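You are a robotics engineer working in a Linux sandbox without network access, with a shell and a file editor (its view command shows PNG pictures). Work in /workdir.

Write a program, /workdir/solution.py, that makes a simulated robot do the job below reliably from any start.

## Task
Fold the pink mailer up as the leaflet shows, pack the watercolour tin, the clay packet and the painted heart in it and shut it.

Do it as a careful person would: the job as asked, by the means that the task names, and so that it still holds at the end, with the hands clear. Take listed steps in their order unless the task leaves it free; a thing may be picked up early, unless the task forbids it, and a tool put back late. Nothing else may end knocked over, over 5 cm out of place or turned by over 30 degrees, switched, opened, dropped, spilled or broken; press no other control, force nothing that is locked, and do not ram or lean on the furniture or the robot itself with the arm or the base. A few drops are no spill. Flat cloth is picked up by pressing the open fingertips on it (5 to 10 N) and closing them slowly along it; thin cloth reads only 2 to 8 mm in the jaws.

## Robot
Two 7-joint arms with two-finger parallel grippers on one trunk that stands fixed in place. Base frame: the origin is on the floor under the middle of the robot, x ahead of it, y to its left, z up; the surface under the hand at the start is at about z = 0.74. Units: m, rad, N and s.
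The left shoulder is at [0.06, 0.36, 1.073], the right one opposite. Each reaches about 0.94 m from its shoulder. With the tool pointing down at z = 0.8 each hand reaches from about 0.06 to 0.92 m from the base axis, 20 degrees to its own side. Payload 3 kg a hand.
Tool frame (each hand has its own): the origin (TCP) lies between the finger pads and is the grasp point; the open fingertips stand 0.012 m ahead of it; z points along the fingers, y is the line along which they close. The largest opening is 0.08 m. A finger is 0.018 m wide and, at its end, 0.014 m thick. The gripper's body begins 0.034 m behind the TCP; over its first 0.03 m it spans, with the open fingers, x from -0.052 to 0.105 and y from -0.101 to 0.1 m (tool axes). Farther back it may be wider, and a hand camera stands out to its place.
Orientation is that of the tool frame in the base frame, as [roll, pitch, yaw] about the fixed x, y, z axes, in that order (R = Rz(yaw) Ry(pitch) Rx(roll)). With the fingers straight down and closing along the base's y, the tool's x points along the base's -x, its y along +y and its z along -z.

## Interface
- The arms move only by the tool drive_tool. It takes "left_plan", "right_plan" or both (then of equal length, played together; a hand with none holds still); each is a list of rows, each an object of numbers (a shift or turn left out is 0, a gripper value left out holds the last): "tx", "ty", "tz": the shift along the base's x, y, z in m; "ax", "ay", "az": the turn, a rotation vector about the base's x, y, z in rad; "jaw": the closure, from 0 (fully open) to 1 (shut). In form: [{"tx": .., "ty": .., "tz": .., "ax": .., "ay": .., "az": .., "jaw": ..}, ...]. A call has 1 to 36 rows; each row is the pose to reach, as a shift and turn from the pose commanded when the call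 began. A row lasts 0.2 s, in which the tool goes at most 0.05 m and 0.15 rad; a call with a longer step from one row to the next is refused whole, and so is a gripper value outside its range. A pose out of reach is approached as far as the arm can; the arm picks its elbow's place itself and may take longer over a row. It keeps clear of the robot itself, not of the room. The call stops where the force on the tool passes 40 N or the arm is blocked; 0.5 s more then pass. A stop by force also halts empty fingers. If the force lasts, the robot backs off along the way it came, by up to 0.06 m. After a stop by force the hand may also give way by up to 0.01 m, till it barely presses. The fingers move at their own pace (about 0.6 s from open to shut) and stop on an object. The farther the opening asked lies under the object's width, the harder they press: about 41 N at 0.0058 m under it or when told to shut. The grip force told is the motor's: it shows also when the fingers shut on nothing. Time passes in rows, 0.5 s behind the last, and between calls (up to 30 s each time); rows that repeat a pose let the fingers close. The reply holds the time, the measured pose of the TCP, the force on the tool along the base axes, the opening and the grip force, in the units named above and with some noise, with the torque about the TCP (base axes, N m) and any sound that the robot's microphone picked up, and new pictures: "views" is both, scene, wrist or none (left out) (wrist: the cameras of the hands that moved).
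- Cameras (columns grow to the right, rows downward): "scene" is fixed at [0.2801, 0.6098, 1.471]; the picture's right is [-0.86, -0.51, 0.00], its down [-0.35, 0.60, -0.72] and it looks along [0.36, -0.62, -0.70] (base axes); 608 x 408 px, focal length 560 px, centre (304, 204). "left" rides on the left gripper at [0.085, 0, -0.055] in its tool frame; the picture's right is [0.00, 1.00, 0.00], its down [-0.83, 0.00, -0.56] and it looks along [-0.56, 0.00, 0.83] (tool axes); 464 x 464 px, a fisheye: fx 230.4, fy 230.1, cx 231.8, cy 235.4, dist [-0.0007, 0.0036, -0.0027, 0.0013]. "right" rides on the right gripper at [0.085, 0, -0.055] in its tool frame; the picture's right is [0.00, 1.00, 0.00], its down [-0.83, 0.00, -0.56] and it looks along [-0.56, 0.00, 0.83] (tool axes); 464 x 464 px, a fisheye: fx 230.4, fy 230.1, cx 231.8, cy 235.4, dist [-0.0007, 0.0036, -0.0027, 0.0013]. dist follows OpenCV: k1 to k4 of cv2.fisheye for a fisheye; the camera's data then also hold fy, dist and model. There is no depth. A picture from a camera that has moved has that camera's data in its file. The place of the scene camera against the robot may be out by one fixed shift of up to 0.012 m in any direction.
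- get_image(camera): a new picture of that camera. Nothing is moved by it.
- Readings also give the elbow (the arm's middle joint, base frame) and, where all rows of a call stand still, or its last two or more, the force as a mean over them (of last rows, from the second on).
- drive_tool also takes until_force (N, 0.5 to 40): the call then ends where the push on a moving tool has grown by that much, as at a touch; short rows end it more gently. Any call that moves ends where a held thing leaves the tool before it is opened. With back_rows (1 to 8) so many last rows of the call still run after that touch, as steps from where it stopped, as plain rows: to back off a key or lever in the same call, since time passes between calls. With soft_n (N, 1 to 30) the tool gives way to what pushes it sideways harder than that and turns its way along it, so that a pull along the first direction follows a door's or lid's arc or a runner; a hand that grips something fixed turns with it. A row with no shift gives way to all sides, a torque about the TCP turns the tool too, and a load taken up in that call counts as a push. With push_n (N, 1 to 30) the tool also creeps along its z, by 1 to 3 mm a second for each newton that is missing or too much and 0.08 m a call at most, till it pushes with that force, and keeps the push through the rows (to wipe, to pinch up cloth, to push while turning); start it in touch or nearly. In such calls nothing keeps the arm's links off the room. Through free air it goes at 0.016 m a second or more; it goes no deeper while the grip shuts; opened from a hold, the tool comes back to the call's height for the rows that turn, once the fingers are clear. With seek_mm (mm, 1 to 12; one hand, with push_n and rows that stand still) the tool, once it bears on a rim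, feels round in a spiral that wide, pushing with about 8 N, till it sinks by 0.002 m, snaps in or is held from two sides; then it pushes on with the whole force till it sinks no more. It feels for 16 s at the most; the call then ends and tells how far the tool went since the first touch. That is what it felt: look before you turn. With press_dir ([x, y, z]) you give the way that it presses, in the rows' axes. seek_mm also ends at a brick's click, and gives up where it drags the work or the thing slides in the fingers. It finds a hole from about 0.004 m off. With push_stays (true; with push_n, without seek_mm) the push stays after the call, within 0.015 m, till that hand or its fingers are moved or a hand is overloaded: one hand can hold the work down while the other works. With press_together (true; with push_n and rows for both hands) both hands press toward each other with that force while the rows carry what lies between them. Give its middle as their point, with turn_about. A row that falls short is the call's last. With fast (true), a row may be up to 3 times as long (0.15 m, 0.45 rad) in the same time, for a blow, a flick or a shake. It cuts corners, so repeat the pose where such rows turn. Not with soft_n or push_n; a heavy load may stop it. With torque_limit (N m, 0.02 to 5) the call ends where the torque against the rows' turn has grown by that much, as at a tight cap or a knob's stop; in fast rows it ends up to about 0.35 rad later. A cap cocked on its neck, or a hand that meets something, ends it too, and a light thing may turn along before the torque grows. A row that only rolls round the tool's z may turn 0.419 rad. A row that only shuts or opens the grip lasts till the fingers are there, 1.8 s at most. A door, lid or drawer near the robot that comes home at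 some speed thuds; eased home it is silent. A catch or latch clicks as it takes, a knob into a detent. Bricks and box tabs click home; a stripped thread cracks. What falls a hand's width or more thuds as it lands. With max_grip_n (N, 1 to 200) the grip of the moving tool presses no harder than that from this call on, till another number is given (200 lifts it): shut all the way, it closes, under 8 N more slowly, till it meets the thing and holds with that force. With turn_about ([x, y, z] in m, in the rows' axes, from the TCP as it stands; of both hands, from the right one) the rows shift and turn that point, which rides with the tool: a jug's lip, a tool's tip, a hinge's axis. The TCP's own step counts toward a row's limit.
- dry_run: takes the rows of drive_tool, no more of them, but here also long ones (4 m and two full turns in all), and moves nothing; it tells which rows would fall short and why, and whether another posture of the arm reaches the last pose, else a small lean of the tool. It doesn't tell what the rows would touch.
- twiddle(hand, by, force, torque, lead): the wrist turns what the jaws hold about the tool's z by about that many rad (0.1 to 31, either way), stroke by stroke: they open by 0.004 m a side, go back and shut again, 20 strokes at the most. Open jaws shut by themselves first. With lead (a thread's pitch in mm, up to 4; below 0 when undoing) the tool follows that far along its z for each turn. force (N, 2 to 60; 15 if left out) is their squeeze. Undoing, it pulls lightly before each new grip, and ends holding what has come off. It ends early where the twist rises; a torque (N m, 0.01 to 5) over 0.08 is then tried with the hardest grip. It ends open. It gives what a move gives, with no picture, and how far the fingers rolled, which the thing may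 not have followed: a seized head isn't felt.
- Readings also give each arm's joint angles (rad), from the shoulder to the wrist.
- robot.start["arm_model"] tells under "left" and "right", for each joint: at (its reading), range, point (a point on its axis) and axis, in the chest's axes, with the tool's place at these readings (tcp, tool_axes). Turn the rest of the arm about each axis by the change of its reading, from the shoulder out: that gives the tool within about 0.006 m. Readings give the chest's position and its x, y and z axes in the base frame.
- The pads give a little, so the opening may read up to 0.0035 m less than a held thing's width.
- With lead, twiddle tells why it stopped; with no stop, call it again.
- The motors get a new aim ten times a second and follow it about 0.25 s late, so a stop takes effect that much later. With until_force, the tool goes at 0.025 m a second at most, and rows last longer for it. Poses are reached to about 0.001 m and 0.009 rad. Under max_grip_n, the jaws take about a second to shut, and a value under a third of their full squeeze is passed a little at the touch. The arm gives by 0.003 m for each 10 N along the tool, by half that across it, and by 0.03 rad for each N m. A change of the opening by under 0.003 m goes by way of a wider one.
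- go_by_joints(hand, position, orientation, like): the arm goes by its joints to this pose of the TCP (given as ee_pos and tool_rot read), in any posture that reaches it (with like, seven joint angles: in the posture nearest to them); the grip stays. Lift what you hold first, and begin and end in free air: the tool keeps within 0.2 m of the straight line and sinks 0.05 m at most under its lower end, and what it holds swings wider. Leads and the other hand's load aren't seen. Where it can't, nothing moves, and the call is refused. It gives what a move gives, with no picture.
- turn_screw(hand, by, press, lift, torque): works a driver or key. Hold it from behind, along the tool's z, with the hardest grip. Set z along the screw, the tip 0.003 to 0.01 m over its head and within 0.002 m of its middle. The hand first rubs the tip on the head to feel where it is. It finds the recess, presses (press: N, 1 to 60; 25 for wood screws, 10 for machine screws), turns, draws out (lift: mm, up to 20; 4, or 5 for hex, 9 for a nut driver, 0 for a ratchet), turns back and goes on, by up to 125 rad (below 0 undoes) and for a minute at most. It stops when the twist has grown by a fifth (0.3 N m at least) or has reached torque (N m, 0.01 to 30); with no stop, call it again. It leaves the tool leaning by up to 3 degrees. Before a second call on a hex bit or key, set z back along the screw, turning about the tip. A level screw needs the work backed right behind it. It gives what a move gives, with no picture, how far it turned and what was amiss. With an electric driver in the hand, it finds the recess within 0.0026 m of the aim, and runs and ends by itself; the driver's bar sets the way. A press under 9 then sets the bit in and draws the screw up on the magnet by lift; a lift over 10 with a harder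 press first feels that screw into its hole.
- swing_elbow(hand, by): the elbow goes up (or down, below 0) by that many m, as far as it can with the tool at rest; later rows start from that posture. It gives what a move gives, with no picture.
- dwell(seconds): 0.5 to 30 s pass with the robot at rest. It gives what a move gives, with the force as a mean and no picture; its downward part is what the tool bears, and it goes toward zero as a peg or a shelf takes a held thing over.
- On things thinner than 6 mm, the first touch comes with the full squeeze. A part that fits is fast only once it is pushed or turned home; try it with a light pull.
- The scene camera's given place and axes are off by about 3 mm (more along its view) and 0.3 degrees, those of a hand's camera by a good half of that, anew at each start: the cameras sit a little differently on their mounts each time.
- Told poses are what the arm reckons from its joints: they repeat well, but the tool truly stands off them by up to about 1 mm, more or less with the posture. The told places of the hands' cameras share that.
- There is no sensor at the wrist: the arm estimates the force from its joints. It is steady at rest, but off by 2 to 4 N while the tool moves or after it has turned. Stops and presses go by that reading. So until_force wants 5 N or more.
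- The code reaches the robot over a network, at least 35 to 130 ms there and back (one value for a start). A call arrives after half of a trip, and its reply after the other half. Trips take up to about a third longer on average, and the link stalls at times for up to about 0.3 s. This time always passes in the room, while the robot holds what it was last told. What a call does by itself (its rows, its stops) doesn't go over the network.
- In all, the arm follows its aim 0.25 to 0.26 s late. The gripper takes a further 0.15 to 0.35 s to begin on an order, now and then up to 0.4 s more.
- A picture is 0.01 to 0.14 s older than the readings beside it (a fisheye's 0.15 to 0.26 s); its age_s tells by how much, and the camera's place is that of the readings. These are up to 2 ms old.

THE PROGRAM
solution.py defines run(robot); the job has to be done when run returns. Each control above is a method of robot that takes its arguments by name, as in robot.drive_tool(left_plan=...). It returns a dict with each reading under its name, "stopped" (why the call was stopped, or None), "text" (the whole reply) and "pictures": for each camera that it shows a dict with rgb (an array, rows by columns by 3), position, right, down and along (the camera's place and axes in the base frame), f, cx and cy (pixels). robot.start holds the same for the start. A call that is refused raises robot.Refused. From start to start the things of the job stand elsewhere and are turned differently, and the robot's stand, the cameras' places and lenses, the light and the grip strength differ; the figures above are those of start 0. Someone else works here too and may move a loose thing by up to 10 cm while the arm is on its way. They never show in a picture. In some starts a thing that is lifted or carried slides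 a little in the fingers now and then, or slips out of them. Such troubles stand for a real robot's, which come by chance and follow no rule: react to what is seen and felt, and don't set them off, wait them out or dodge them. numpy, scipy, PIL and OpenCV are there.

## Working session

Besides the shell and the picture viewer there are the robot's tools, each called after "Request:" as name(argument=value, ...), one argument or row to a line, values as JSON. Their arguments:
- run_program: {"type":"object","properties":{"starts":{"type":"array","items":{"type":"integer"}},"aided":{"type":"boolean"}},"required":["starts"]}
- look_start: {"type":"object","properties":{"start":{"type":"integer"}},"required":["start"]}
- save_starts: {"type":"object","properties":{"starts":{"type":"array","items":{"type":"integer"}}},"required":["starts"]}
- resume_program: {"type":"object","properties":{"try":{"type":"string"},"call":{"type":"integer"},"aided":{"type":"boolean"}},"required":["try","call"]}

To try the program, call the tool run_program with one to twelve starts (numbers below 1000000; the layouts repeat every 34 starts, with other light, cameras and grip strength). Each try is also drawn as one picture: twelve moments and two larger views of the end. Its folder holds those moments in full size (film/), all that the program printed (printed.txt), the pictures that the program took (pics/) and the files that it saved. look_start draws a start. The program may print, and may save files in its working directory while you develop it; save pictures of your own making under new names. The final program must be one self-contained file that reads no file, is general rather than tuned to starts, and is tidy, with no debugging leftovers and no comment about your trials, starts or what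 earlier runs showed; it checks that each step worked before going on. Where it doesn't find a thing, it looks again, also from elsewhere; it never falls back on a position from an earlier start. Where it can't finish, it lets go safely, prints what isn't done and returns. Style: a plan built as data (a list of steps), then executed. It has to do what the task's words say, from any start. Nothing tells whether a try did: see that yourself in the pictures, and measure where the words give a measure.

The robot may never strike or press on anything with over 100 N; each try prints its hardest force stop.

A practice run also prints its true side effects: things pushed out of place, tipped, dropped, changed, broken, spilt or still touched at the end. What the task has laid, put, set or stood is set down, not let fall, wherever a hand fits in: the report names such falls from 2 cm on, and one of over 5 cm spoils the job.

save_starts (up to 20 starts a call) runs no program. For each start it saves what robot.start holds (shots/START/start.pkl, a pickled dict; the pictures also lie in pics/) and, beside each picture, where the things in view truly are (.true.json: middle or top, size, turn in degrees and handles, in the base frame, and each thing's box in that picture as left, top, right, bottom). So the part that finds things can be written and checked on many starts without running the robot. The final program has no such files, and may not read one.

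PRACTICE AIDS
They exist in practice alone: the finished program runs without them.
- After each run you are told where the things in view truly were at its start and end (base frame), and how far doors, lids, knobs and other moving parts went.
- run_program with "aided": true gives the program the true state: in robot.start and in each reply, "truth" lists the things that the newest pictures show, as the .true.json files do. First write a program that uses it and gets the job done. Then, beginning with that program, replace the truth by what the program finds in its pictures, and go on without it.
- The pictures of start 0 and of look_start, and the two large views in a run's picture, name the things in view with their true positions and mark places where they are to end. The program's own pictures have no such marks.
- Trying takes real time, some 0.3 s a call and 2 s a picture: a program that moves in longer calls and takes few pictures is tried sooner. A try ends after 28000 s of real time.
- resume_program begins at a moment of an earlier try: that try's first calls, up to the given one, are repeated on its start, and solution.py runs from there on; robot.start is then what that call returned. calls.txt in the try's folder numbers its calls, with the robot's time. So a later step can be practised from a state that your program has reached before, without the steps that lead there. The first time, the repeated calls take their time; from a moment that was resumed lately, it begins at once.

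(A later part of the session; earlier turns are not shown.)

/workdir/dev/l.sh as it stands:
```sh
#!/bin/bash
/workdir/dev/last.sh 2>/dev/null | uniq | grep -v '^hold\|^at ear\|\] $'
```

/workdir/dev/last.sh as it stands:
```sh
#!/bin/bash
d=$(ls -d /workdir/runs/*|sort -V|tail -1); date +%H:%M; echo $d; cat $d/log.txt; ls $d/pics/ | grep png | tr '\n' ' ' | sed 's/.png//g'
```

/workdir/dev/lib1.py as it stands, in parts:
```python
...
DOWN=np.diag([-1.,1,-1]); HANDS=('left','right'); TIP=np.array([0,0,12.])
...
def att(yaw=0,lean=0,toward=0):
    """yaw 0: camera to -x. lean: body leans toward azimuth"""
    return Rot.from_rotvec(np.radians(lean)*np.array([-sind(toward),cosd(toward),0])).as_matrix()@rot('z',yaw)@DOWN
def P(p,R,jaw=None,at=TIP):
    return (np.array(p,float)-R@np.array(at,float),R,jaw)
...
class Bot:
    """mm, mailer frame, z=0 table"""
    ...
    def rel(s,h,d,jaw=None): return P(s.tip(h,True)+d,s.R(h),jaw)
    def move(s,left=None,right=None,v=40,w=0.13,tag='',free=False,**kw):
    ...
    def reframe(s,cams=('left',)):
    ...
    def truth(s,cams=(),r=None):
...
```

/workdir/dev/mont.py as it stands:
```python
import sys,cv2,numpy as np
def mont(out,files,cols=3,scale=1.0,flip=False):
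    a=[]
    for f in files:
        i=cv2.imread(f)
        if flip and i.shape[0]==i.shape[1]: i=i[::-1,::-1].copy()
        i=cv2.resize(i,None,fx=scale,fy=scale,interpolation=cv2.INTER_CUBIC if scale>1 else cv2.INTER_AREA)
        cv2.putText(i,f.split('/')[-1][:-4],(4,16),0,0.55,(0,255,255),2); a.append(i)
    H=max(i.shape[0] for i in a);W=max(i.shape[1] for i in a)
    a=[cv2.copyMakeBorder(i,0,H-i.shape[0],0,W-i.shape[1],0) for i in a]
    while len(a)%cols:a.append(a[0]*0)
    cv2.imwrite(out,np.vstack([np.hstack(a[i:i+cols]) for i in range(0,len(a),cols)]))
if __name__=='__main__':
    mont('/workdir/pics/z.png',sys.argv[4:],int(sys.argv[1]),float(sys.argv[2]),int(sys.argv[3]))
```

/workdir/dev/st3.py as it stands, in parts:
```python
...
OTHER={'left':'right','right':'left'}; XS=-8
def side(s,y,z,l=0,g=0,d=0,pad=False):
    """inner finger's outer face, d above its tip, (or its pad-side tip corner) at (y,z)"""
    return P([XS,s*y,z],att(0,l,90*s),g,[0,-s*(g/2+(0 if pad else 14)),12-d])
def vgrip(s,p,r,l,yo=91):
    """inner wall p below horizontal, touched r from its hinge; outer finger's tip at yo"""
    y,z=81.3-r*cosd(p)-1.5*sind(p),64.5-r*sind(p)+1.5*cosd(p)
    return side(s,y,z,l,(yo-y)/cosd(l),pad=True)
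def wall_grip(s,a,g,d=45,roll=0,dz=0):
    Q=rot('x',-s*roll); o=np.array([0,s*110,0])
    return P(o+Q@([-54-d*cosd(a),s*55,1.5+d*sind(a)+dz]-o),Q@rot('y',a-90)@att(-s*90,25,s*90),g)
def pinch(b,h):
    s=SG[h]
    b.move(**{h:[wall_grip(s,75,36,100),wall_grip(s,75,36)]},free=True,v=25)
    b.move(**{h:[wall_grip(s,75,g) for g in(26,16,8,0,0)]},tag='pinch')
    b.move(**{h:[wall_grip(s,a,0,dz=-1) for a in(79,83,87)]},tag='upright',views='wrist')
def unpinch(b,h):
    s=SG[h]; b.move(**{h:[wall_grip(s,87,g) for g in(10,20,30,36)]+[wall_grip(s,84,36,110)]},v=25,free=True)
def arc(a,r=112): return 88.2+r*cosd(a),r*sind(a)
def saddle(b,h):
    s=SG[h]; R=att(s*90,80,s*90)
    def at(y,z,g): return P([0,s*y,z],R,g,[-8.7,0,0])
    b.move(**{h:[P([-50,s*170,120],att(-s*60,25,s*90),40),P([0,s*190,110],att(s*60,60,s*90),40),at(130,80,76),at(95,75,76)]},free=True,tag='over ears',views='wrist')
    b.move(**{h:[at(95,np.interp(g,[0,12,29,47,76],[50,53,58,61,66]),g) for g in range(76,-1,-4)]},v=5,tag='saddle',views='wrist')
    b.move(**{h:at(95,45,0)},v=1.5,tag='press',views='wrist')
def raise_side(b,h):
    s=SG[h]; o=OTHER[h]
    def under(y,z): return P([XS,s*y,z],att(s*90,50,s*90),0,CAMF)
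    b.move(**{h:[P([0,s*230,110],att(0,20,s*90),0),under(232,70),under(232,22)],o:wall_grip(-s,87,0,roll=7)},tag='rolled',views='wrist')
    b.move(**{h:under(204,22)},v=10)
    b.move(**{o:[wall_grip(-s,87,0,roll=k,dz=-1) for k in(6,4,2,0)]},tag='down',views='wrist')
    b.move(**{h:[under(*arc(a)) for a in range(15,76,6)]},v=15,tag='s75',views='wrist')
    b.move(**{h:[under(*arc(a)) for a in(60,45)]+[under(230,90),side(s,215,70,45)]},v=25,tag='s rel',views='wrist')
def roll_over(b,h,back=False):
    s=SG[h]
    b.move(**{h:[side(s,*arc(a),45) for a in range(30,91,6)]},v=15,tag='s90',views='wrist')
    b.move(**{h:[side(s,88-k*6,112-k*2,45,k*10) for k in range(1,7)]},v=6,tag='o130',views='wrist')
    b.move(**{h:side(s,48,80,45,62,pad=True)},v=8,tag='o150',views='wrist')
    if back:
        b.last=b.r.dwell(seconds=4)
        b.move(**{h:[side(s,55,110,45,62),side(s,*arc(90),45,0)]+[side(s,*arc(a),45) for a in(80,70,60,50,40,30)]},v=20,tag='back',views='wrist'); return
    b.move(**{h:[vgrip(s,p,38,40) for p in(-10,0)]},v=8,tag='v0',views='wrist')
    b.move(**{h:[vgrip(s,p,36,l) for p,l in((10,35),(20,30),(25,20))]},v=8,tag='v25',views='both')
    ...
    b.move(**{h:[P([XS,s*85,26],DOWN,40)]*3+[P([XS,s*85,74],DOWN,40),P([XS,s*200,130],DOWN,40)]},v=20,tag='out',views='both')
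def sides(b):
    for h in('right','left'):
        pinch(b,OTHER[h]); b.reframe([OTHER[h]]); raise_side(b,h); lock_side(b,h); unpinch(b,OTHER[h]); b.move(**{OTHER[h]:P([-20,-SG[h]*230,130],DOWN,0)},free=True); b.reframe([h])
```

```bash
cd /workdir/dev; ./l.sh
```

```text
23:31
/workdir/runs/027_start0
     T [-68   0   0   2   0] BW=71 FW=87 RO=27 RI=1 LFE=76 RFE=77 LBE=75 RBE=74
     frame [495.   75.4] 1.7
s90 t=227.6 | r e[-0.9  0.   0.1] F[-1 -4  0] g0.0
     T  RO=86 RT=5 RI=4 RFE=89 RBE=88
o130 t=230.7 | r e[-0.2 -0.   1.5] F[-2 -2  5] g60.6
     T  RO=90 RT=35 RI=12 RBE=93
o150 t=232.5 | r e[-0.8 -0.2  0.8] F[0 0 0] g61.8
     T  RO=89 RT=61 RBE=94
back t=239.8 | r e[-0.6  0.   0.2] F[-1  0 -1] g0.0
     T  RO=48 RT=34 RI=1 RFE=84 RBE=74
     T  FW=83 RFE=80
     frame [495.8  74.6] 1.7
over ears t=248.3 | l e[0. 0. 0.] F[ 1 -1 -2] g75.8
saddle t=254.4 | l e[-1.3 -1.1  7.2] F[-5  1 23] g0.0
     T [14 -4  0 -3  0] BW=75 FW=93 RO=38 RFE=88
   !! press ['stopped in row 4 (left hand): the force on the tool passed its limit at 44 N (the readings are from after the stop); the commanded pose is now the measured one']
141_right 142_right 143_right 145_right 146_right 148_right 151_right 152_left 153_left 155_left 156_scene 157_left 158_right 
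```

```bash
cd /workdir/dev
python - <<'EOF'
s=open('st3.py').read()
i=s.index('def saddle('); j=s.index('def raise_side(')
s=s[:i]+'''def prop_lid(b,h,X=48):
    s=SG[h]
    def at(x,z): return P([x,s*50,z],att(-s*90,25,s*90),80,[0,s*40,12])
    b.move(**{h:[at(-30,250),at(150,250),at(150,192)]},free=True,tag='behind',views='wrist')
    b.move(**{h:[at(120,192),at(80,203),at(X,205)]},v=8,tag='prop',views='wrist'); b.truth([OTHER[h]])
def unprop(b,h): b.move(**{h:[b.rel(h,[30,0,0]),b.rel(h,[30,0,60]),b.rel(h,[-80,SG[h]*150,60])]},v=20,free=True)
'''+s[j:]
i=s.index('def roll_over('); j=s.index('def sides(')
s=s[:i]+'''def roll_over(b,h):
    s=SG[h]
    b.move(**{h:[side(s,*arc(a),45) for a in range(30,91,6)]},v=15,tag='s90',views='wrist')
    b.move(**{h:[side(s,88-k*6,112-k*2,45,k*10) for k in range(1,7)]},v=6,tag='o130',views='wrist')
    b.move(**{h:side(s,48,81,45,62,pad=True)},v=8,tag='o150',views='wrist')
def lock_side(b,h):
    s=SG[h]
    b.move(**{h:[vgrip(s,p,38,40) for p in(-10,0)]},v=8,tag='v0',views='wrist')
    b.move(**{h:[vgrip(s,p,36,l) for p,l in((10,35),(20,30),(25,20))]},v=8,tag='v25',views='wrist')
    b.move(**{h:[vgrip(s,p,36,l) for p,l in((35,15),(45,10),(55,5))]},v=8,tag='v55',views='wrist')
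    b.move(**{h:[vgrip(s,p,36,0) for p in(65,72)]},v=5,tag='v72',views='wrist')
    b.move(**{h:vgrip(s,80,36,0)},v=5,tag='v80',views='wrist')
    b.move(**{h:[P([XS,s*y,28],DOWN,g) for y,g in((84.7,12),(84.7,0),(84.7,0))]},v=5,tag='squeeze',views='wrist'); b.truth([OTHER[h]])
    b.move(**{h:[P([XS,s*85,28],DOWN,40)]*3+[P([XS,s*85,74],DOWN,40),P([XS,s*200,130],DOWN,40)]},v=20,tag='out',views='both')
'''+s[j:]
open('st3.py','w').write(s)
EOF
cat lib1.py st2.py st3.py - > ../solution.py <<'EOF'
def run(robot):
    b=Bot(robot); b.reframe(['right']); roll_over(b,'right'); unpinch(b,'left'); b.truth(['right']); prop_lid(b,'left'); lock_side(b,'right'); unprop(b,'left'); b.truth(['scene','left','right'])
EOF
```

```text
(no output)
```

Request:
resume_program(
  try="026_start0",
  call=112,
  aided=true,
)

```text
start 0: the program ran to its end; ended at 259 s after 21 calls; force stops 0; side effects: none; picture: runs/028_start0/film.png
truly, at the start (base frame, m): pink mailer middle [0.563, 0.075, 0.741], turned -90.0 degrees; watercolour tin middle [0.635, -0.308, 0.754], turned -91.0 degrees; pink mailer inside top [0.567, 0.075, 0.743], turned -90.0 degrees; clay packet middle [0.55, -0.301, 0.754], turned -100.0 degrees; painted heart middle [0.465, -0.294, 0.754], turned -85.0 degrees; pink mailer back wall middle [0.649, 0.075, 0.741], turned to -0.0 degrees (shut 90.0, open 0.0); pink mailer left outer wall middle [0.563, 0.195, 0.741], turned to -0.0 degrees (shut 90.0, open 0.0); pink mailer left back ear middle [0.647, 0.184, 0.741], turned to 0.0 degrees (shut 90.0, open 0.0); pink mailer left wall top middle [0.563, 0.23, 0.741], turned to 0.0 degrees (shut 90.0, open 0.0); pink mailer front wall middle [0.478, 0.075, 0.741], turned to 0.0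 degrees (shut 90.0, open 0.0); pink mailer left front ear middle [0.479, 0.184, 0.741], turned to -0.0 degrees (shut 90.0, open 0.0); gift board middle [0.55, -0.301, 0.743], turned -95.0 degrees; pink mailer lid middle [0.732, 0.075, 0.741], turned to -0.0 degrees (shut 90.0, open 0.0); pink mailer left lid wing middle [0.733, 0.175, 0.741], turned to 0.0 degrees (shut 90.0, open 0.0); pink mailer left inner wall middle [0.563, 0.264, 0.741], turned to 0.0 degrees (shut 90.0, open 0.0); pink mailer right back ear middle [0.647, -0.034, 0.741], turned to 0.0 degrees (shut 90.0, open 0.0)
truly, at the end (base frame, m): pink mailer middle [0.496, 0.077, 0.741], turned -88.0 degrees; watercolour tin middle [0.635, -0.308, 0.754], turned -91.0 degrees; pink mailer inside top [0.5, 0.077, 0.743], turned -88.0 degrees; clay packet middle [0.55, -0.301, 0.754], turned -100.0 degrees; painted heart middle [0.465, -0.294, 0.754], turned -85.0 degrees; pink mailer right lid wing middle [0.551, -0.021, 0.857], turned to 0.0 degrees (shut 90.0, open 0.0); pink mailer right wall top middle [0.5, -0.008, 0.806], turned to 69.4 degrees (shut 90.0, open 0.0); pink mailer right outer wall middle [0.5, -0.012, 0.773], turned to 89.9 degrees (shut 90.0, open 0.0); pink mailer right front ear middle [0.467, -0.01, 0.773], turned to 89.5 degrees (shut 90.0, open 0.0); pink mailer right inner wall middle [0.5, -0.005, 0.776], turned to 109.3 degrees (shut 90.0, open 0.0); pink mailer lid middle [0.547, 0.079, 0.857], turned to 1.5 degrees (shut 90.0, open 0.0); pink mailer tuck flap middle [0.543, 0.079, 0.937], turned to 1.3 degrees (shut 90.0, open 0.0); pink mailer left lid wing middle [0.542, 0.179, 0.857], turned to 0.2 degrees (shut 90.0, open 0.0); gift board middle [0.55, -0.301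, 0.743], turned -95.0 degrees; pink mailer front wall middle [0.44, 0.074, 0.773], turned to 85.3 degrees (shut 90.0, open 0.0); pink mailer back wall middle [0.55, 0.079, 0.773], turned to 91.0 degrees (shut 90.0, open 0.0)
truly, parts that move: pink mailer back wall turns from 90 (shut) to 0 (open) degrees: -0 at the start, -0 to 91.1 on the way, 91 at the end; pink mailer left outer wall turns from 90 (shut) to 0 (open) degrees: -0 at the start, -0 to 0.8 on the way, -0 at the end; pink mailer left back ear turns from 90 (shut) to 0 (open) degrees: 0 at the start, 0 to 75.4 on the way, 75 at the end; pink mailer left wall top turns from 90 (shut) to 0 (open) degrees: 0 at the start, 0 to 0.7 on the way, 0.7 at the end; pink mailer front wall turns from 90 (shut) to 0 (open) degrees: 0 at the start, 0 to 87.1 on the way, 85.3 at the end; pink mailer left front ear turns from 90 (shut) to 0 (open) degrees: -0 at the start, -0 to 75.9 on the way, 75.5 at the end; pink mailer lid turns from 90 (shut) to 0 (open) degrees: -0 at the start, -0 to 2 on the way, 1.5 at the end; pink mailer left lid wing turns from 90 (shut) to 0 (open) degrees: 0 at the start, 0 to 0.2 on the way, 0.2 at the end
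```

```bash
cd /workdir/dev; ./l.sh
```

```text
23:34
/workdir/runs/028_start0
     T [-68   0   0   2   0] BW=71 FW=87 RO=27 RT=1 RI=1 LFE=76 RFE=77 LBE=75 RBE=74
     frame [495.   75.4] 1.7
s90 t=227.6 | r e[-0.9  0.   0.1] F[-1 -4  0] g0.0
     T  RO=86 RT=5 RI=4 RFE=89 RBE=88
o130 t=230.7 | r e[-0.2 -0.   1.5] F[-2 -2  5] g60.6
     T  RO=90 RT=35 RI=12 RBE=93
o150 t=232.5 | r e[-0.7  0.1  0.7] F[-1  0  0] g61.6
     T  RO=89 RT=60
     T  RT=63 RI=11
behind t=238.0 | l e[0. 0. 0.] F[-5  0  0] g80.0
     T [1 3 0 0 0] FW=85 RO=86 RT=65 RI=10 RBE=88 TK=1
prop t=241.7 | l e[-0.   0.3 -0.6] F[-2  1  1] g80.0
     T [0 4 0 0 0] BW=91 LID=2
v0 t=242.9 | r e[-0.2  0.3  0.6] F[ 0 -1  1] g61.7
     T [-1  4  0  0  0] RT=85
v25 t=244.4 | r e[ 0.4 -0.2  1.2] F[-3  1  1] g45.7
     T [0 2 0 0 0] RT=90 RI=27
v55 t=246.2 | r e[-0.   0.2  0.8] F[-3  2  2] g32.0
     T [0 3 0 0 0] RO=89 RT=96 RI=50
v72 t=247.3 | r e[-0.   0.9  1.4] F[-2  1  4] g22.3
     T  RI=62
v80 t=248.7 | r e[0.  1.1 2.5] F[-3  2  5] g18.7
     T  RT=89 RI=75
squeeze t=250.6 | r e[0.7 1.5 4.2] F[-5  1 10] g13.7
     T [ 2 -1  0  0  0] RO=90 RT=73 RI=98 RBE=90
out t=254.9 | r e[-0.3 -0.2 -0.2] F[-2  1  0] g40.3
     T [1 2 0 0 0] RT=69 RI=109
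142_right 143_right 144_right 145_right 146_right 149_right 150_left 151_left 152_right 153_right 154_right 155_right 157_right 158_right 159_right 160_left 161_right 161_scene 163_scene 164_left 165_right 
```

```bash
cd /workdir; p=runs/028_start0/pics; python dev/mont.py 3 1.3 1 $p/158_right.png $p/159_right.png $p/164_left.png; cat runs/028_start0/calls.txt | tail -18 | tr '\n' ';'
```

```text
116 232.5 s drive_tool;117 234.9 s drive_tool;118 235.1 s get_image;119 238.0 s drive_tool;120 241.7 s drive_tool;121 241.8 s get_image;122 242.9 s drive_tool;123 244.4 s drive_tool;124 246.2 s drive_tool;125 247.3 s drive_tool;126 248.7 s drive_tool;127 250.6 s drive_tool;128 250.8 s get_image;129 254.9 s drive_tool;130 258.6 s drive_tool;131 258.8 s get_image;132 258.9 s get_image;133 259.1 s get_image;
```

View /workdir/pics/z.png

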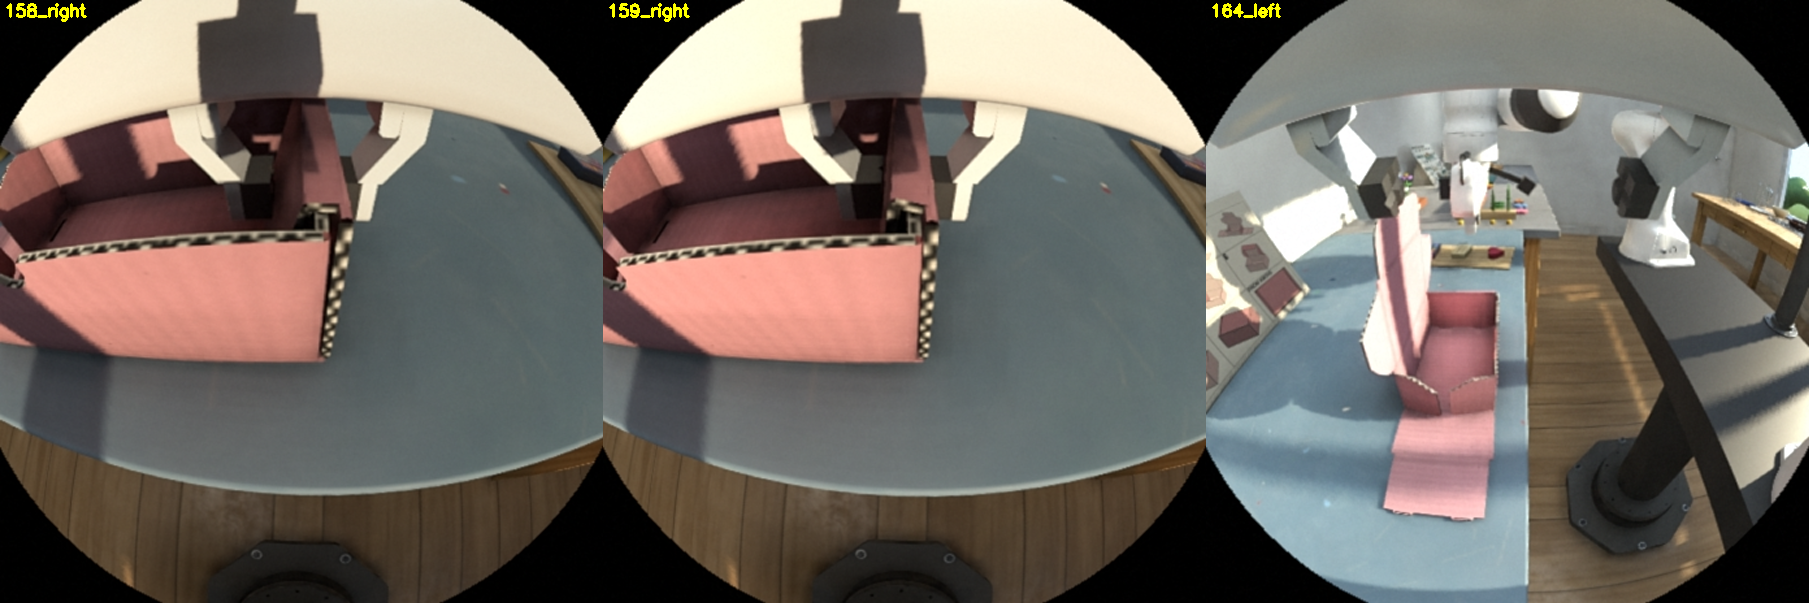

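```bash
cd /workdir/dev
python - <<'EOF'
s=open('st3.py').read()
s=s.replace("""    b.move(**{h:[P([XS,s*85,28],DOWN,40)]*3""","""def seat(b,h):
    s=SG[h]
    b.move(**{h:[P([XS,s*84.7,30],DOWN,0)]*3},tag='shut',views='wrist')
    b.move(**{h:[P([XS,s*84.7,30],DOWN,15)]*2},tag='loose',views='wrist')
    for z in(22,20,18,16,14): b.move(**{h:P([XS,s*84.7,z],DOWN,15)},v=1.5,tag=f'palm{z}',views='wrist')
    b.move(**{h:[P([XS,s*85,28],DOWN,40)]*3""")
s=s[:s.index('def sides(')]+'''def second(b):
    b.move(left=P([-20,230,130],DOWN,0),free=True); b.reframe(['right'])
    pinch(b,'right'); b.reframe(['right']); raise_side(b,'left'); roll_over(b,'left'); lock_side(b,'left'); seat(b,'left'); unpinch(b,'right')
'''
s=s.replace("def pinch(b,h):","def pinch(b,h,a=75):").replace("wall_grip(s,75,","wall_grip(s,a,").replace("for a in(79,83,87)","for a in np.linspace(a,87,4)[1:]").replace("pinch(b,'right'); b.re","pinch(b,'right',85); b.re")
open('st3.py','w').write(s)
EOF
cat lib1.py st2.py st3.py - > ../solution.py <<'EOF'
def run(robot):
    b=Bot(robot,(495,75.4,1.7)); seat(b,'right'); unprop(b,'left'); second(b); b.truth(['scene','left','right'])
EOF
```

```text
(no output)
```

Request:
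resume_program(
  try="028_start0",
  call=127,
  aided=true,
)

```text
start 0: the program ran to its end; ended at 328 s after 42 calls; force stops 0; side effects: none; picture: runs/029_start0/film.png
truly, at the start (base frame, m): pink mailer middle [0.563, 0.075, 0.741], turned -90.0 degrees; watercolour tin middle [0.635, -0.308, 0.754], turned -91.0 degrees; pink mailer inside top [0.567, 0.075, 0.743], turned -90.0 degrees; clay packet middle [0.55, -0.301, 0.754], turned -100.0 degrees; painted heart middle [0.465, -0.294, 0.754], turned -85.0 degrees; pink mailer back wall middle [0.649, 0.075, 0.741], turned to -0.0 degrees (shut 90.0, open 0.0); pink mailer left outer wall middle [0.563, 0.195, 0.741], turned to -0.0 degrees (shut 90.0, open 0.0); pink mailer left back ear middle [0.647, 0.184, 0.741], turned to 0.0 degrees (shut 90.0, open 0.0); pink mailer left wall top middle [0.563, 0.23, 0.741], turned to 0.0 degrees (shut 90.0, open 0.0); pink mailer front wall middle [0.478, 0.075, 0.741], turned to 0.0 degrees (shut 90.0, open 0.0); pink mailer left front ear middle [0.479, 0.184, 0.741], turned to -0.0 degrees (shut 90.0, open 0.0); gift board middle [0.55, -0.301, 0.743], turned -95.0 degrees; pink mailer lid middle [0.732, 0.075, 0.741], turned to -0.0 degrees (shut 90.0, open 0.0); pink mailer left lid wing middle [0.733, 0.175, 0.741], turned to 0.0 degrees (shut 90.0, open 0.0); pink mailer left inner wall middle [0.563, 0.264, 0.741], turned to 0.0 degrees (shut 90.0, open 0.0); pink mailer right back ear middle [0.647, -0.034, 0.741], turned to 0.0 degrees (shut 90.0, open 0.0)
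truly, at the end (base frame, m): pink mailer middle [0.507, 0.065, 0.741], turned -84.0 degrees; watercolour tin middle [0.635, -0.308, 0.754], turned -91.0 degrees; pink mailer front wall middle [0.449, 0.059, 0.772], turned to 82.7 degrees (shut 90.0, open 0.0); pink mailer right front ear middle [0.483, -0.027, 0.774], turned to 80.4 degrees (shut 90.0, open 0.0); pink mailer right inner wall middle [0.518, -0.032, 0.807], turned to 57.1 degrees (shut 90.0, open 0.0); pink mailer left wall top middle [0.492, 0.193, 0.793], turned to 55.6 degrees (shut 90.0, open 0.0); pink mailer right wall top middle [0.521, -0.062, 0.793], turned to 53.7 degrees (shut 90.0, open 0.0); pink mailer left inner wall middle [0.496, 0.163, 0.806], turned to 56.1 degrees (shut 90.0, open 0.0); pink mailer left lid wing middle [0.573, 0.174, 0.855], turned to 0.1 degrees (shut 90.0, open 0.0); pink mailer right outer wall middle [0.519, -0.043, 0.766], turned to 50.3 degrees (shut 90.0, open 0.0); pink mailer right back ear middle [0.555, -0.02, 0.776], turned to 76.6 degrees (shut 90.0, open 0.0); pink mailer left outer wall middle [0.495, 0.174, 0.765], turned to 49.2 degrees (shut 90.0, open 0.0); pink mailer left back ear middle [0.534, 0.16, 0.776], turned to 76.1 degrees (shut 90.0, open 0.0); pink mailer left front ear middle [0.463, 0.15, 0.774], turned to 80.1 degrees (shut 90.0, open 0.0); pink mailer lid middle [0.584, 0.074, 0.854], turned to 0.5 degrees (shut 90.0, open 0.0); pink mailer right lid wing middle [0.596, -0.026, 0.855], turned to 0.0 degrees (shut 90.0, open 0.0)
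truly, parts that move: pink mailer back wall turns from 90 (shut) to 0 (open) degrees: -0 at the start, -0 to 91.2 on the way, 77.8 at the end; pink mailer left outer wall turns from 90 (shut) to 0 (open) degrees: -0 at the start, -0 to 90.4 on the way, 49.2 at the end; pink mailer left back ear turns from 90 (shut) to 0 (open) degrees: 0 at the start, 0 to 90 on the way, 76.1 at the end; pink mailer left wall top turns from 90 (shut) to 0 (open) degrees: 0 at the start, 0 to 98.2 on the way, 55.6 at the end; pink mailer front wall turns from 90 (shut) to 0 (open) degrees: 0 at the start, 0 to 87.3 on the way, 82.7 at the end; pink mailer left front ear turns from 90 (shut) to 0 (open) degrees: -0 at the start, -0 to 90 on the way, 80.1 at the end; pink mailer lid turns from 90 (shut) to 0 (open) degrees: -0 at the start, -0 to 2 on the way, 0.5 at the end; pink mailer left lid wing turns from 90 (shut) to 0 (open) degrees: 0 at the start, 0 to 0.2 on the way, 0.1 at the end
```

```bash
cd /workdir/dev; ./l.sh
```

```text
23:41
/workdir/runs/029_start0
shut t=251.9 | r e[0.6 1.3 2.4] F[-5  3 13] g13.4
     T [ 2 -1  0  0  0] BW=91 FW=86 RO=90 RT=72 RI=99 LFE=76 RFE=90 LBE=75 RBE=90 LID=2 TK=1
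loose t=254.4 | r e[0.4 0.9 2.4] F[-2 -2  0] g15.4
     T [ 1 -1  0  0  0] RO=89 RT=76 RI=95
palm22 t=256.3 | r e[0.3 0.6 2. ] F[-4  0 14] g16.0
     T [ 1 -2  0  0  0] RT=74 RI=98
palm20 t=257.4 | r e[0.4 0.5 2.3] F[-4 -1 15] g16.1
palm18 t=258.5 | r e[0.5 0.5 4.2] F[-5 -1 18] g16.1
palm16 t=259.6 | r e[0.7 0.5 6. ] F[-8 -3 24] g16.1
palm14 t=260.6 | r e[0.8 0.5 8. ] F[-9 -3 29] g16.1
out t=263.9 | r e[-1.5 -1.3 -3.7] F[-1  1  0] g40.1
     frame [496.  72.] 1.7
pinch t=277.0 | r e[ 0.5 -0.2 -0.3] F[ 3 -2 -2] g2.8
upright t=278.3 | r e[ 0.1 -0.   0.5] F[ 1 -3  3] g2.8
     T  FW=87 RO=87 RT=63 RI=81
     frame [496.1  71.8] 1.7
rolled t=283.0 | l e[-0.3  0.5  0.2] F[ 2  1 -1] g0.0 | r e[ 0.  -0.1 -0.1] F[ 2 -3 -1] g2.8
     T [ 0 -2 12  0  7] FW=86
down t=285.8 | r e[ 0.5 -0.3  0.8] F[ 3 -2  1] g2.8
     T  FW=87 LO=9 LT=5 LI=5
s75 t=288.7 | l e[0.2 0.5 0.1] F[ 3  2 -1] g0.0
     T [ 2 -1  0 -1  0] LO=69 LT=8 RT=57 LI=7 RI=87 LFE=87 LBE=86
s rel t=293.4 | l e[0.3 0.2 0.2] F[-1 -1 -1] g0.0
     T  BW=86 LO=29 LT=2 LI=1 LFE=78 LBE=76
s90 t=296.7 | l e[0.1 0.8 0.4] F[-1  1  0] g0.0
     T  LO=86 LT=6 RT=59 LI=4 RI=85 LFE=89 LBE=89
o130 t=299.8 | l e[-0.3  0.9  1. ] F[-2  0  2] g60.2
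     T  LO=90 LT=35 RT=60 LI=12 LBE=90
o150 t=301.6 | l e[-0.6  0.4  0.8] F[-1  1  0] g62.2
     T  LT=58 LI=11 RI=83
v0 t=303.3 | l e[-0.7  0.6  1. ] F[0 0 1] g62.5
     T  LT=81 RT=62
v25 t=304.8 | l e[0.  0.6 0.9] F[0 0 3] g45.6
     T  LT=98 LI=15 RI=82
v55 t=306.6 | l e[-0.2 -0.1  0.8] F[-1  1  3] g31.8
     T  RT=63 LI=45
v72 t=308.2 | l e[0.  0.1 1.3] F[ 0 -2  2] g22.2
     T  LI=62
v80 t=310.0 | l e[ 0.3 -1.   3. ] F[-1 -1  8] g18.8
     T  LO=89 LT=91 LI=73
squeeze t=312.1 | l e[ 0.1 -1.6  4.5] F[-3 -4 10] g14.5
     T  LT=76 LI=94
shut t=313.5 | l e[ 0.4 -1.1  2.7] F[-3 -3  9] g13.0
     T  LT=72 LI=100 RI=80
loose t=315.6 | l e[ 0.2 -0.7  2.9] F[ 1 -1  0] g15.2
     T  LT=74 LI=98
palm22 t=317.4 | l e[ 0.7 -1.2  2.5] F[ 0 -3  4] g15.5
palm20 t=318.5 | l e[ 0.2 -1.6  2.6] F[ 1 -3  4] g15.6
palm18 t=319.6 | l e[ 0.5 -1.5  3.9] F[-1 -4  6] g15.6
palm16 t=320.7 | l e[ 0.6 -1.5  5.8] F[-1 -2 11] g15.6
palm14 t=321.7 | l e[ 0.9 -1.5  7.6] F[-3 -2 15] g15.6
out t=325.0 | l e[-0.7  0.2  0.1] F[0 0 0] g39.6
     T  LO=50 LT=56 LI=56
     T [11 -7  0  4  0] FW=83 RO=50 RT=54 RI=57 LFE=80 RFE=80 LBE=76 RBE=77 LID=0
160_right 161_right 162_right 163_right 164_right 165_right 166_right 168_right 169_right 169_scene 172_right 175_right 177_right 178_left 178_right 180_right 181_left 182_left 184_left 185_left 186_left 187_left 188_left 189_left 190_left 191_left 193_left 194_right 195_left 196_left 197_left 198_left 199_left 200_left 201_left 202_left 202_scene 204_scene 205_left 206_right 
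```

```bash
cd /workdir; ls dev; wc -l dev/*.py; cat dev/lib1.py
```

```text
cam.py
clr.py
l.sh
last.sh
lib0.py
lib1.py
mont.py
qq.py
replica.py
rr.py
s1.pkl
st1.py
st2.py
st3.py
t.out
t.py
   23 dev/cam.py
   20 dev/clr.py
   24 dev/lib0.py
   95 dev/lib1.py
   14 dev/mont.py
    8 dev/qq.py
  159 dev/replica.py
   25 dev/rr.py
   60 dev/st1.py
   80 dev/st2.py
   56 dev/st3.py
    6 dev/t.py
  570 total
import numpy as np, cv2, json, pickle, os, time
from scipy.spatial.transform import Rotation as Rot
np.set_printoptions(precision=1, suppress=True, linewidth=200)
DOWN=np.diag([-1.,1,-1]); HANDS=('left','right'); TIP=np.array([0,0,12.])
def rot(ax,deg): return Rot.from_euler(ax,deg,degrees=True).as_matrix()
def sind(a): return np.sin(np.radians(a))
def cosd(a): return np.cos(np.radians(a))
def att(yaw=0,lean=0,toward=0):
    """yaw 0: camera to -x. lean: body leans toward azimuth"""
    return Rot.from_rotvec(np.radians(lean)*np.array([-sind(toward),cosd(toward),0])).as_matrix()@rot('z',yaw)@DOWN
def P(p,R,jaw=None,at=TIP):
    return (np.array(p,float)-R@np.array(at,float),R,jaw)
def split(h,R):
    z=-R[:,2]; n=np.hypot(z[0],z[1])+1e-12; t=np.array([-z[1],z[0],0])/n*np.arctan2(n,z[2]); Q=Rot.from_rotvec(-t).as_matrix()@R@DOWN
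    c=-np.pi/3 if h=='left' else np.pi/3
    return np.r_[t[:2],(np.arctan2(Q[1,0],Q[0,0])-c+np.pi)%(2*np.pi)-np.pi+c]
def join(u): return Rot.from_rotvec([u[0],u[1],0]).as_matrix()@rot('z',np.degrees(u[2]))@DOWN
SHORT={'back wall':'BW','front wall':'FW','left outer wall':'LO','right outer wall':'RO','left wall top':'LT','right wall top':'RT','left inner wall':'LI','right inner wall':'RI','left front ear':'LFE','right front ear':'RFE','left back ear':'LBE','right back ear':'RBE','lid':'LID','tuck flap':'TK','left lid wing':'LW','right lid wing':'RW'}
class Bot:
    """mm, mailer frame, z=0 table"""
    def __init__(s,robot,frame=None):
        s.r=robot; s.last=robot.start; s.cmd={}
        if 'left_ee_pos' not in s.last: s.last=robot.dwell(seconds=0.5)
        s.o=np.array([563.,75,740]); s.F=np.eye(3)
        if frame is not None: s.o=np.array([frame[0],frame[1],740.]); s.F=rot('z',frame[2])
        for h in HANDS: s.sync(h)
    def world(s,h): return np.array(s.last[h+'_ee_pos'])*1000,Rot.from_euler('xyz',s.last[h+'_tool_rot']).as_matrix()
    def sync(s,h): s.cmd[h]=s.world(h)
    def tip(s,h,cmd=False,at=TIP):
        p,R=s.cmd[h] if cmd else s.world(h); return s.F.T@(p+R@np.array(at,float)-s.o)
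    def R(s,h): return s.F.T@s.cmd[h][1]
    def rel(s,h,d,jaw=None): return P(s.tip(h,True)+d,s.R(h),jaw)
    def move(s,left=None,right=None,v=40,w=0.13,tag='',free=False,**kw):
        ways={h:(x if isinstance(x,list) else [x]) for h,x in zip(HANDS,(left,right)) if x is not None}
        m=max(map(len,ways.values())); cur=dict(s.cmd); rows={h:[] for h in ways}
        for k in range(m):
            seg={};n=1
            for h,wy in ways.items():
                p,R,j=wy[min(k,len(wy)-1)]; p=s.o+s.F@p; R=s.F@R
                rv=split(h,R)-split(h,cur[h][1]); seg[h]=(p,R,j,rv)
                n=max(n,int(np.ceil(max(np.linalg.norm(p-cur[h][0])/v,np.linalg.norm(rv)/w))))
            for h,(p,R,j,rv) in seg.items():
                for i in range(1,n+1): rows[h].append((cur[h][0]+(p-cur[h][0])*i/n,join(split(h,cur[h][1])+rv*i/n),j))
                cur[h]=(p,R)
        N=len(next(iter(rows.values())))
        for a in range(0,N,36):
            plans={}
            for h in ways:
                pl=[]
                for p,R,j in rows[h][a:a+36]:
                    r=dict(zip(('tx','ty','tz','ax','ay','az'),map(float,np.r_[(p-s.cmd[h][0])/1000,Rot.from_matrix(R@s.cmd[h][1].T).as_rotvec()])))
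                    if j is not None: r['jaw']=float(1-j/80)
                    pl.append(r)
                plans[h+'_plan']=pl; s.cmd[h]=(p,R)
            s.last=s.r.drive_tool(**plans,**(kw if a+36>=N else {k:x for k,x in kw.items() if k!='views'}))
            extra=[l for l in s.last['text'].split('\n') if not l.startswith(('left_','right_','chest','clock','left joints allow','right joints allow','stops so far'))]
            if extra: print('   !!',tag,extra)
            if not os.environ.get('REPLICA'):
                with open('q.txt','a') as f: f.write(json.dumps([tag,s.last['clock']]+[list(map(float,s.last[h+'_joint angles'])) for h in HANDS])+'\n')
            if s.last['stopped']:
                for h in HANDS: s.sync(h)
                if "until_force" not in kw: s.truth(["scene","left","right"]); raise SystemExit
                break
            for h in ways:
                e=np.linalg.norm(s.world(h)[0]-s.cmd[h][0]); ea=Rot.from_matrix(s.world(h)[1]@s.cmd[h][1].T).magnitude()
                if e>14 or ea>0.08 or h+' hand out of reach' in s.last['text']: print('   !! off',tag,h,e,ea); s.sync(h)
                elif free: s.sync(h)
        if tag: s.show(tag,ways); s.truth()
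        return s.last
    def reframe(s,cams=('left',)):
        s.truth(cams); m=s.T.get('pink mailer')
        E=[];Y=[]
        for n,p,a in (('front wall',(-54,0),90),('back wall',(54,0),-90),('left outer wall',(0,88.2),0),('right outer wall',(0,-88.2),180)):
            t=s.T.get('pink mailer '+n)
            if t: Y.append((np.degrees(np.arctan2(t['axis'][1],t['axis'][0]))-a+180)%360-180); E.append((np.array(t['pivot'][:2])*1000,p))
        if not Y: print('   no frame'); return
        s.F=rot('z',np.mean(Y))
        if m: E.append((np.array(m['centre'][:2])*1000,(0,0)))
        s.o[:2]=np.mean([q-s.F[:2,:2]@p for q,p in E],0); print('     frame',s.o[:2],round(np.mean(Y),1))
    def show(s,tag,hs=HANDS):
        if os.environ.get('REPLICA'): s.r.snap(tag)
        print(f"{tag} t={s.last['clock']}",*[f"| {h[0]} e{s.tip(h)-s.tip(h,True)} F{(s.F.T@s.last[h+'_force']).round().astype(int)} g{s.last[h+'_finger_gap']*1000:.1f}" for h in hs])
    def truth(s,cams=(),r=None):
        r=r or s.last
        for c in cams: r=s.r.get_image(camera=c)
        T={t['name']:t for t in r.get('truth',[])}; s.T=T
        s.A={SHORT[n[12:]]:t['now'] for n,t in T.items() if 'now' in t and n[12:] in SHORT}
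        m=T.get('pink mailer',{})
        old=s.__dict__.setdefault('old',{}); ch=[k for k in SHORT.values() if k in s.A and abs(s.A[k]-old.get(k,0))>1.2]; old.update({k:s.A[k] for k in ch})
        d=np.r_[s.F.T@(np.array(m['centre'])*1000-s.o)-[0,0,1.5],m['yaw']+90-np.degrees(np.arctan2(s.F[1,0],s.F[0,0])),m['tilt']] if m else np.zeros(5)
        if ch or abs(d).max()>1.2: print('     T',d.round().astype(int) if abs(d).max()>1.2 else '',' '.join(f'{k}={s.A[k]:.0f}' for k in ch))
import builtins
def print(*a,**k):
    if os.environ.get('REPLICA'): builtins.print(*a,**k); return
    with open('log.txt','a') as f: builtins.print(*a,**k,file=f)
```

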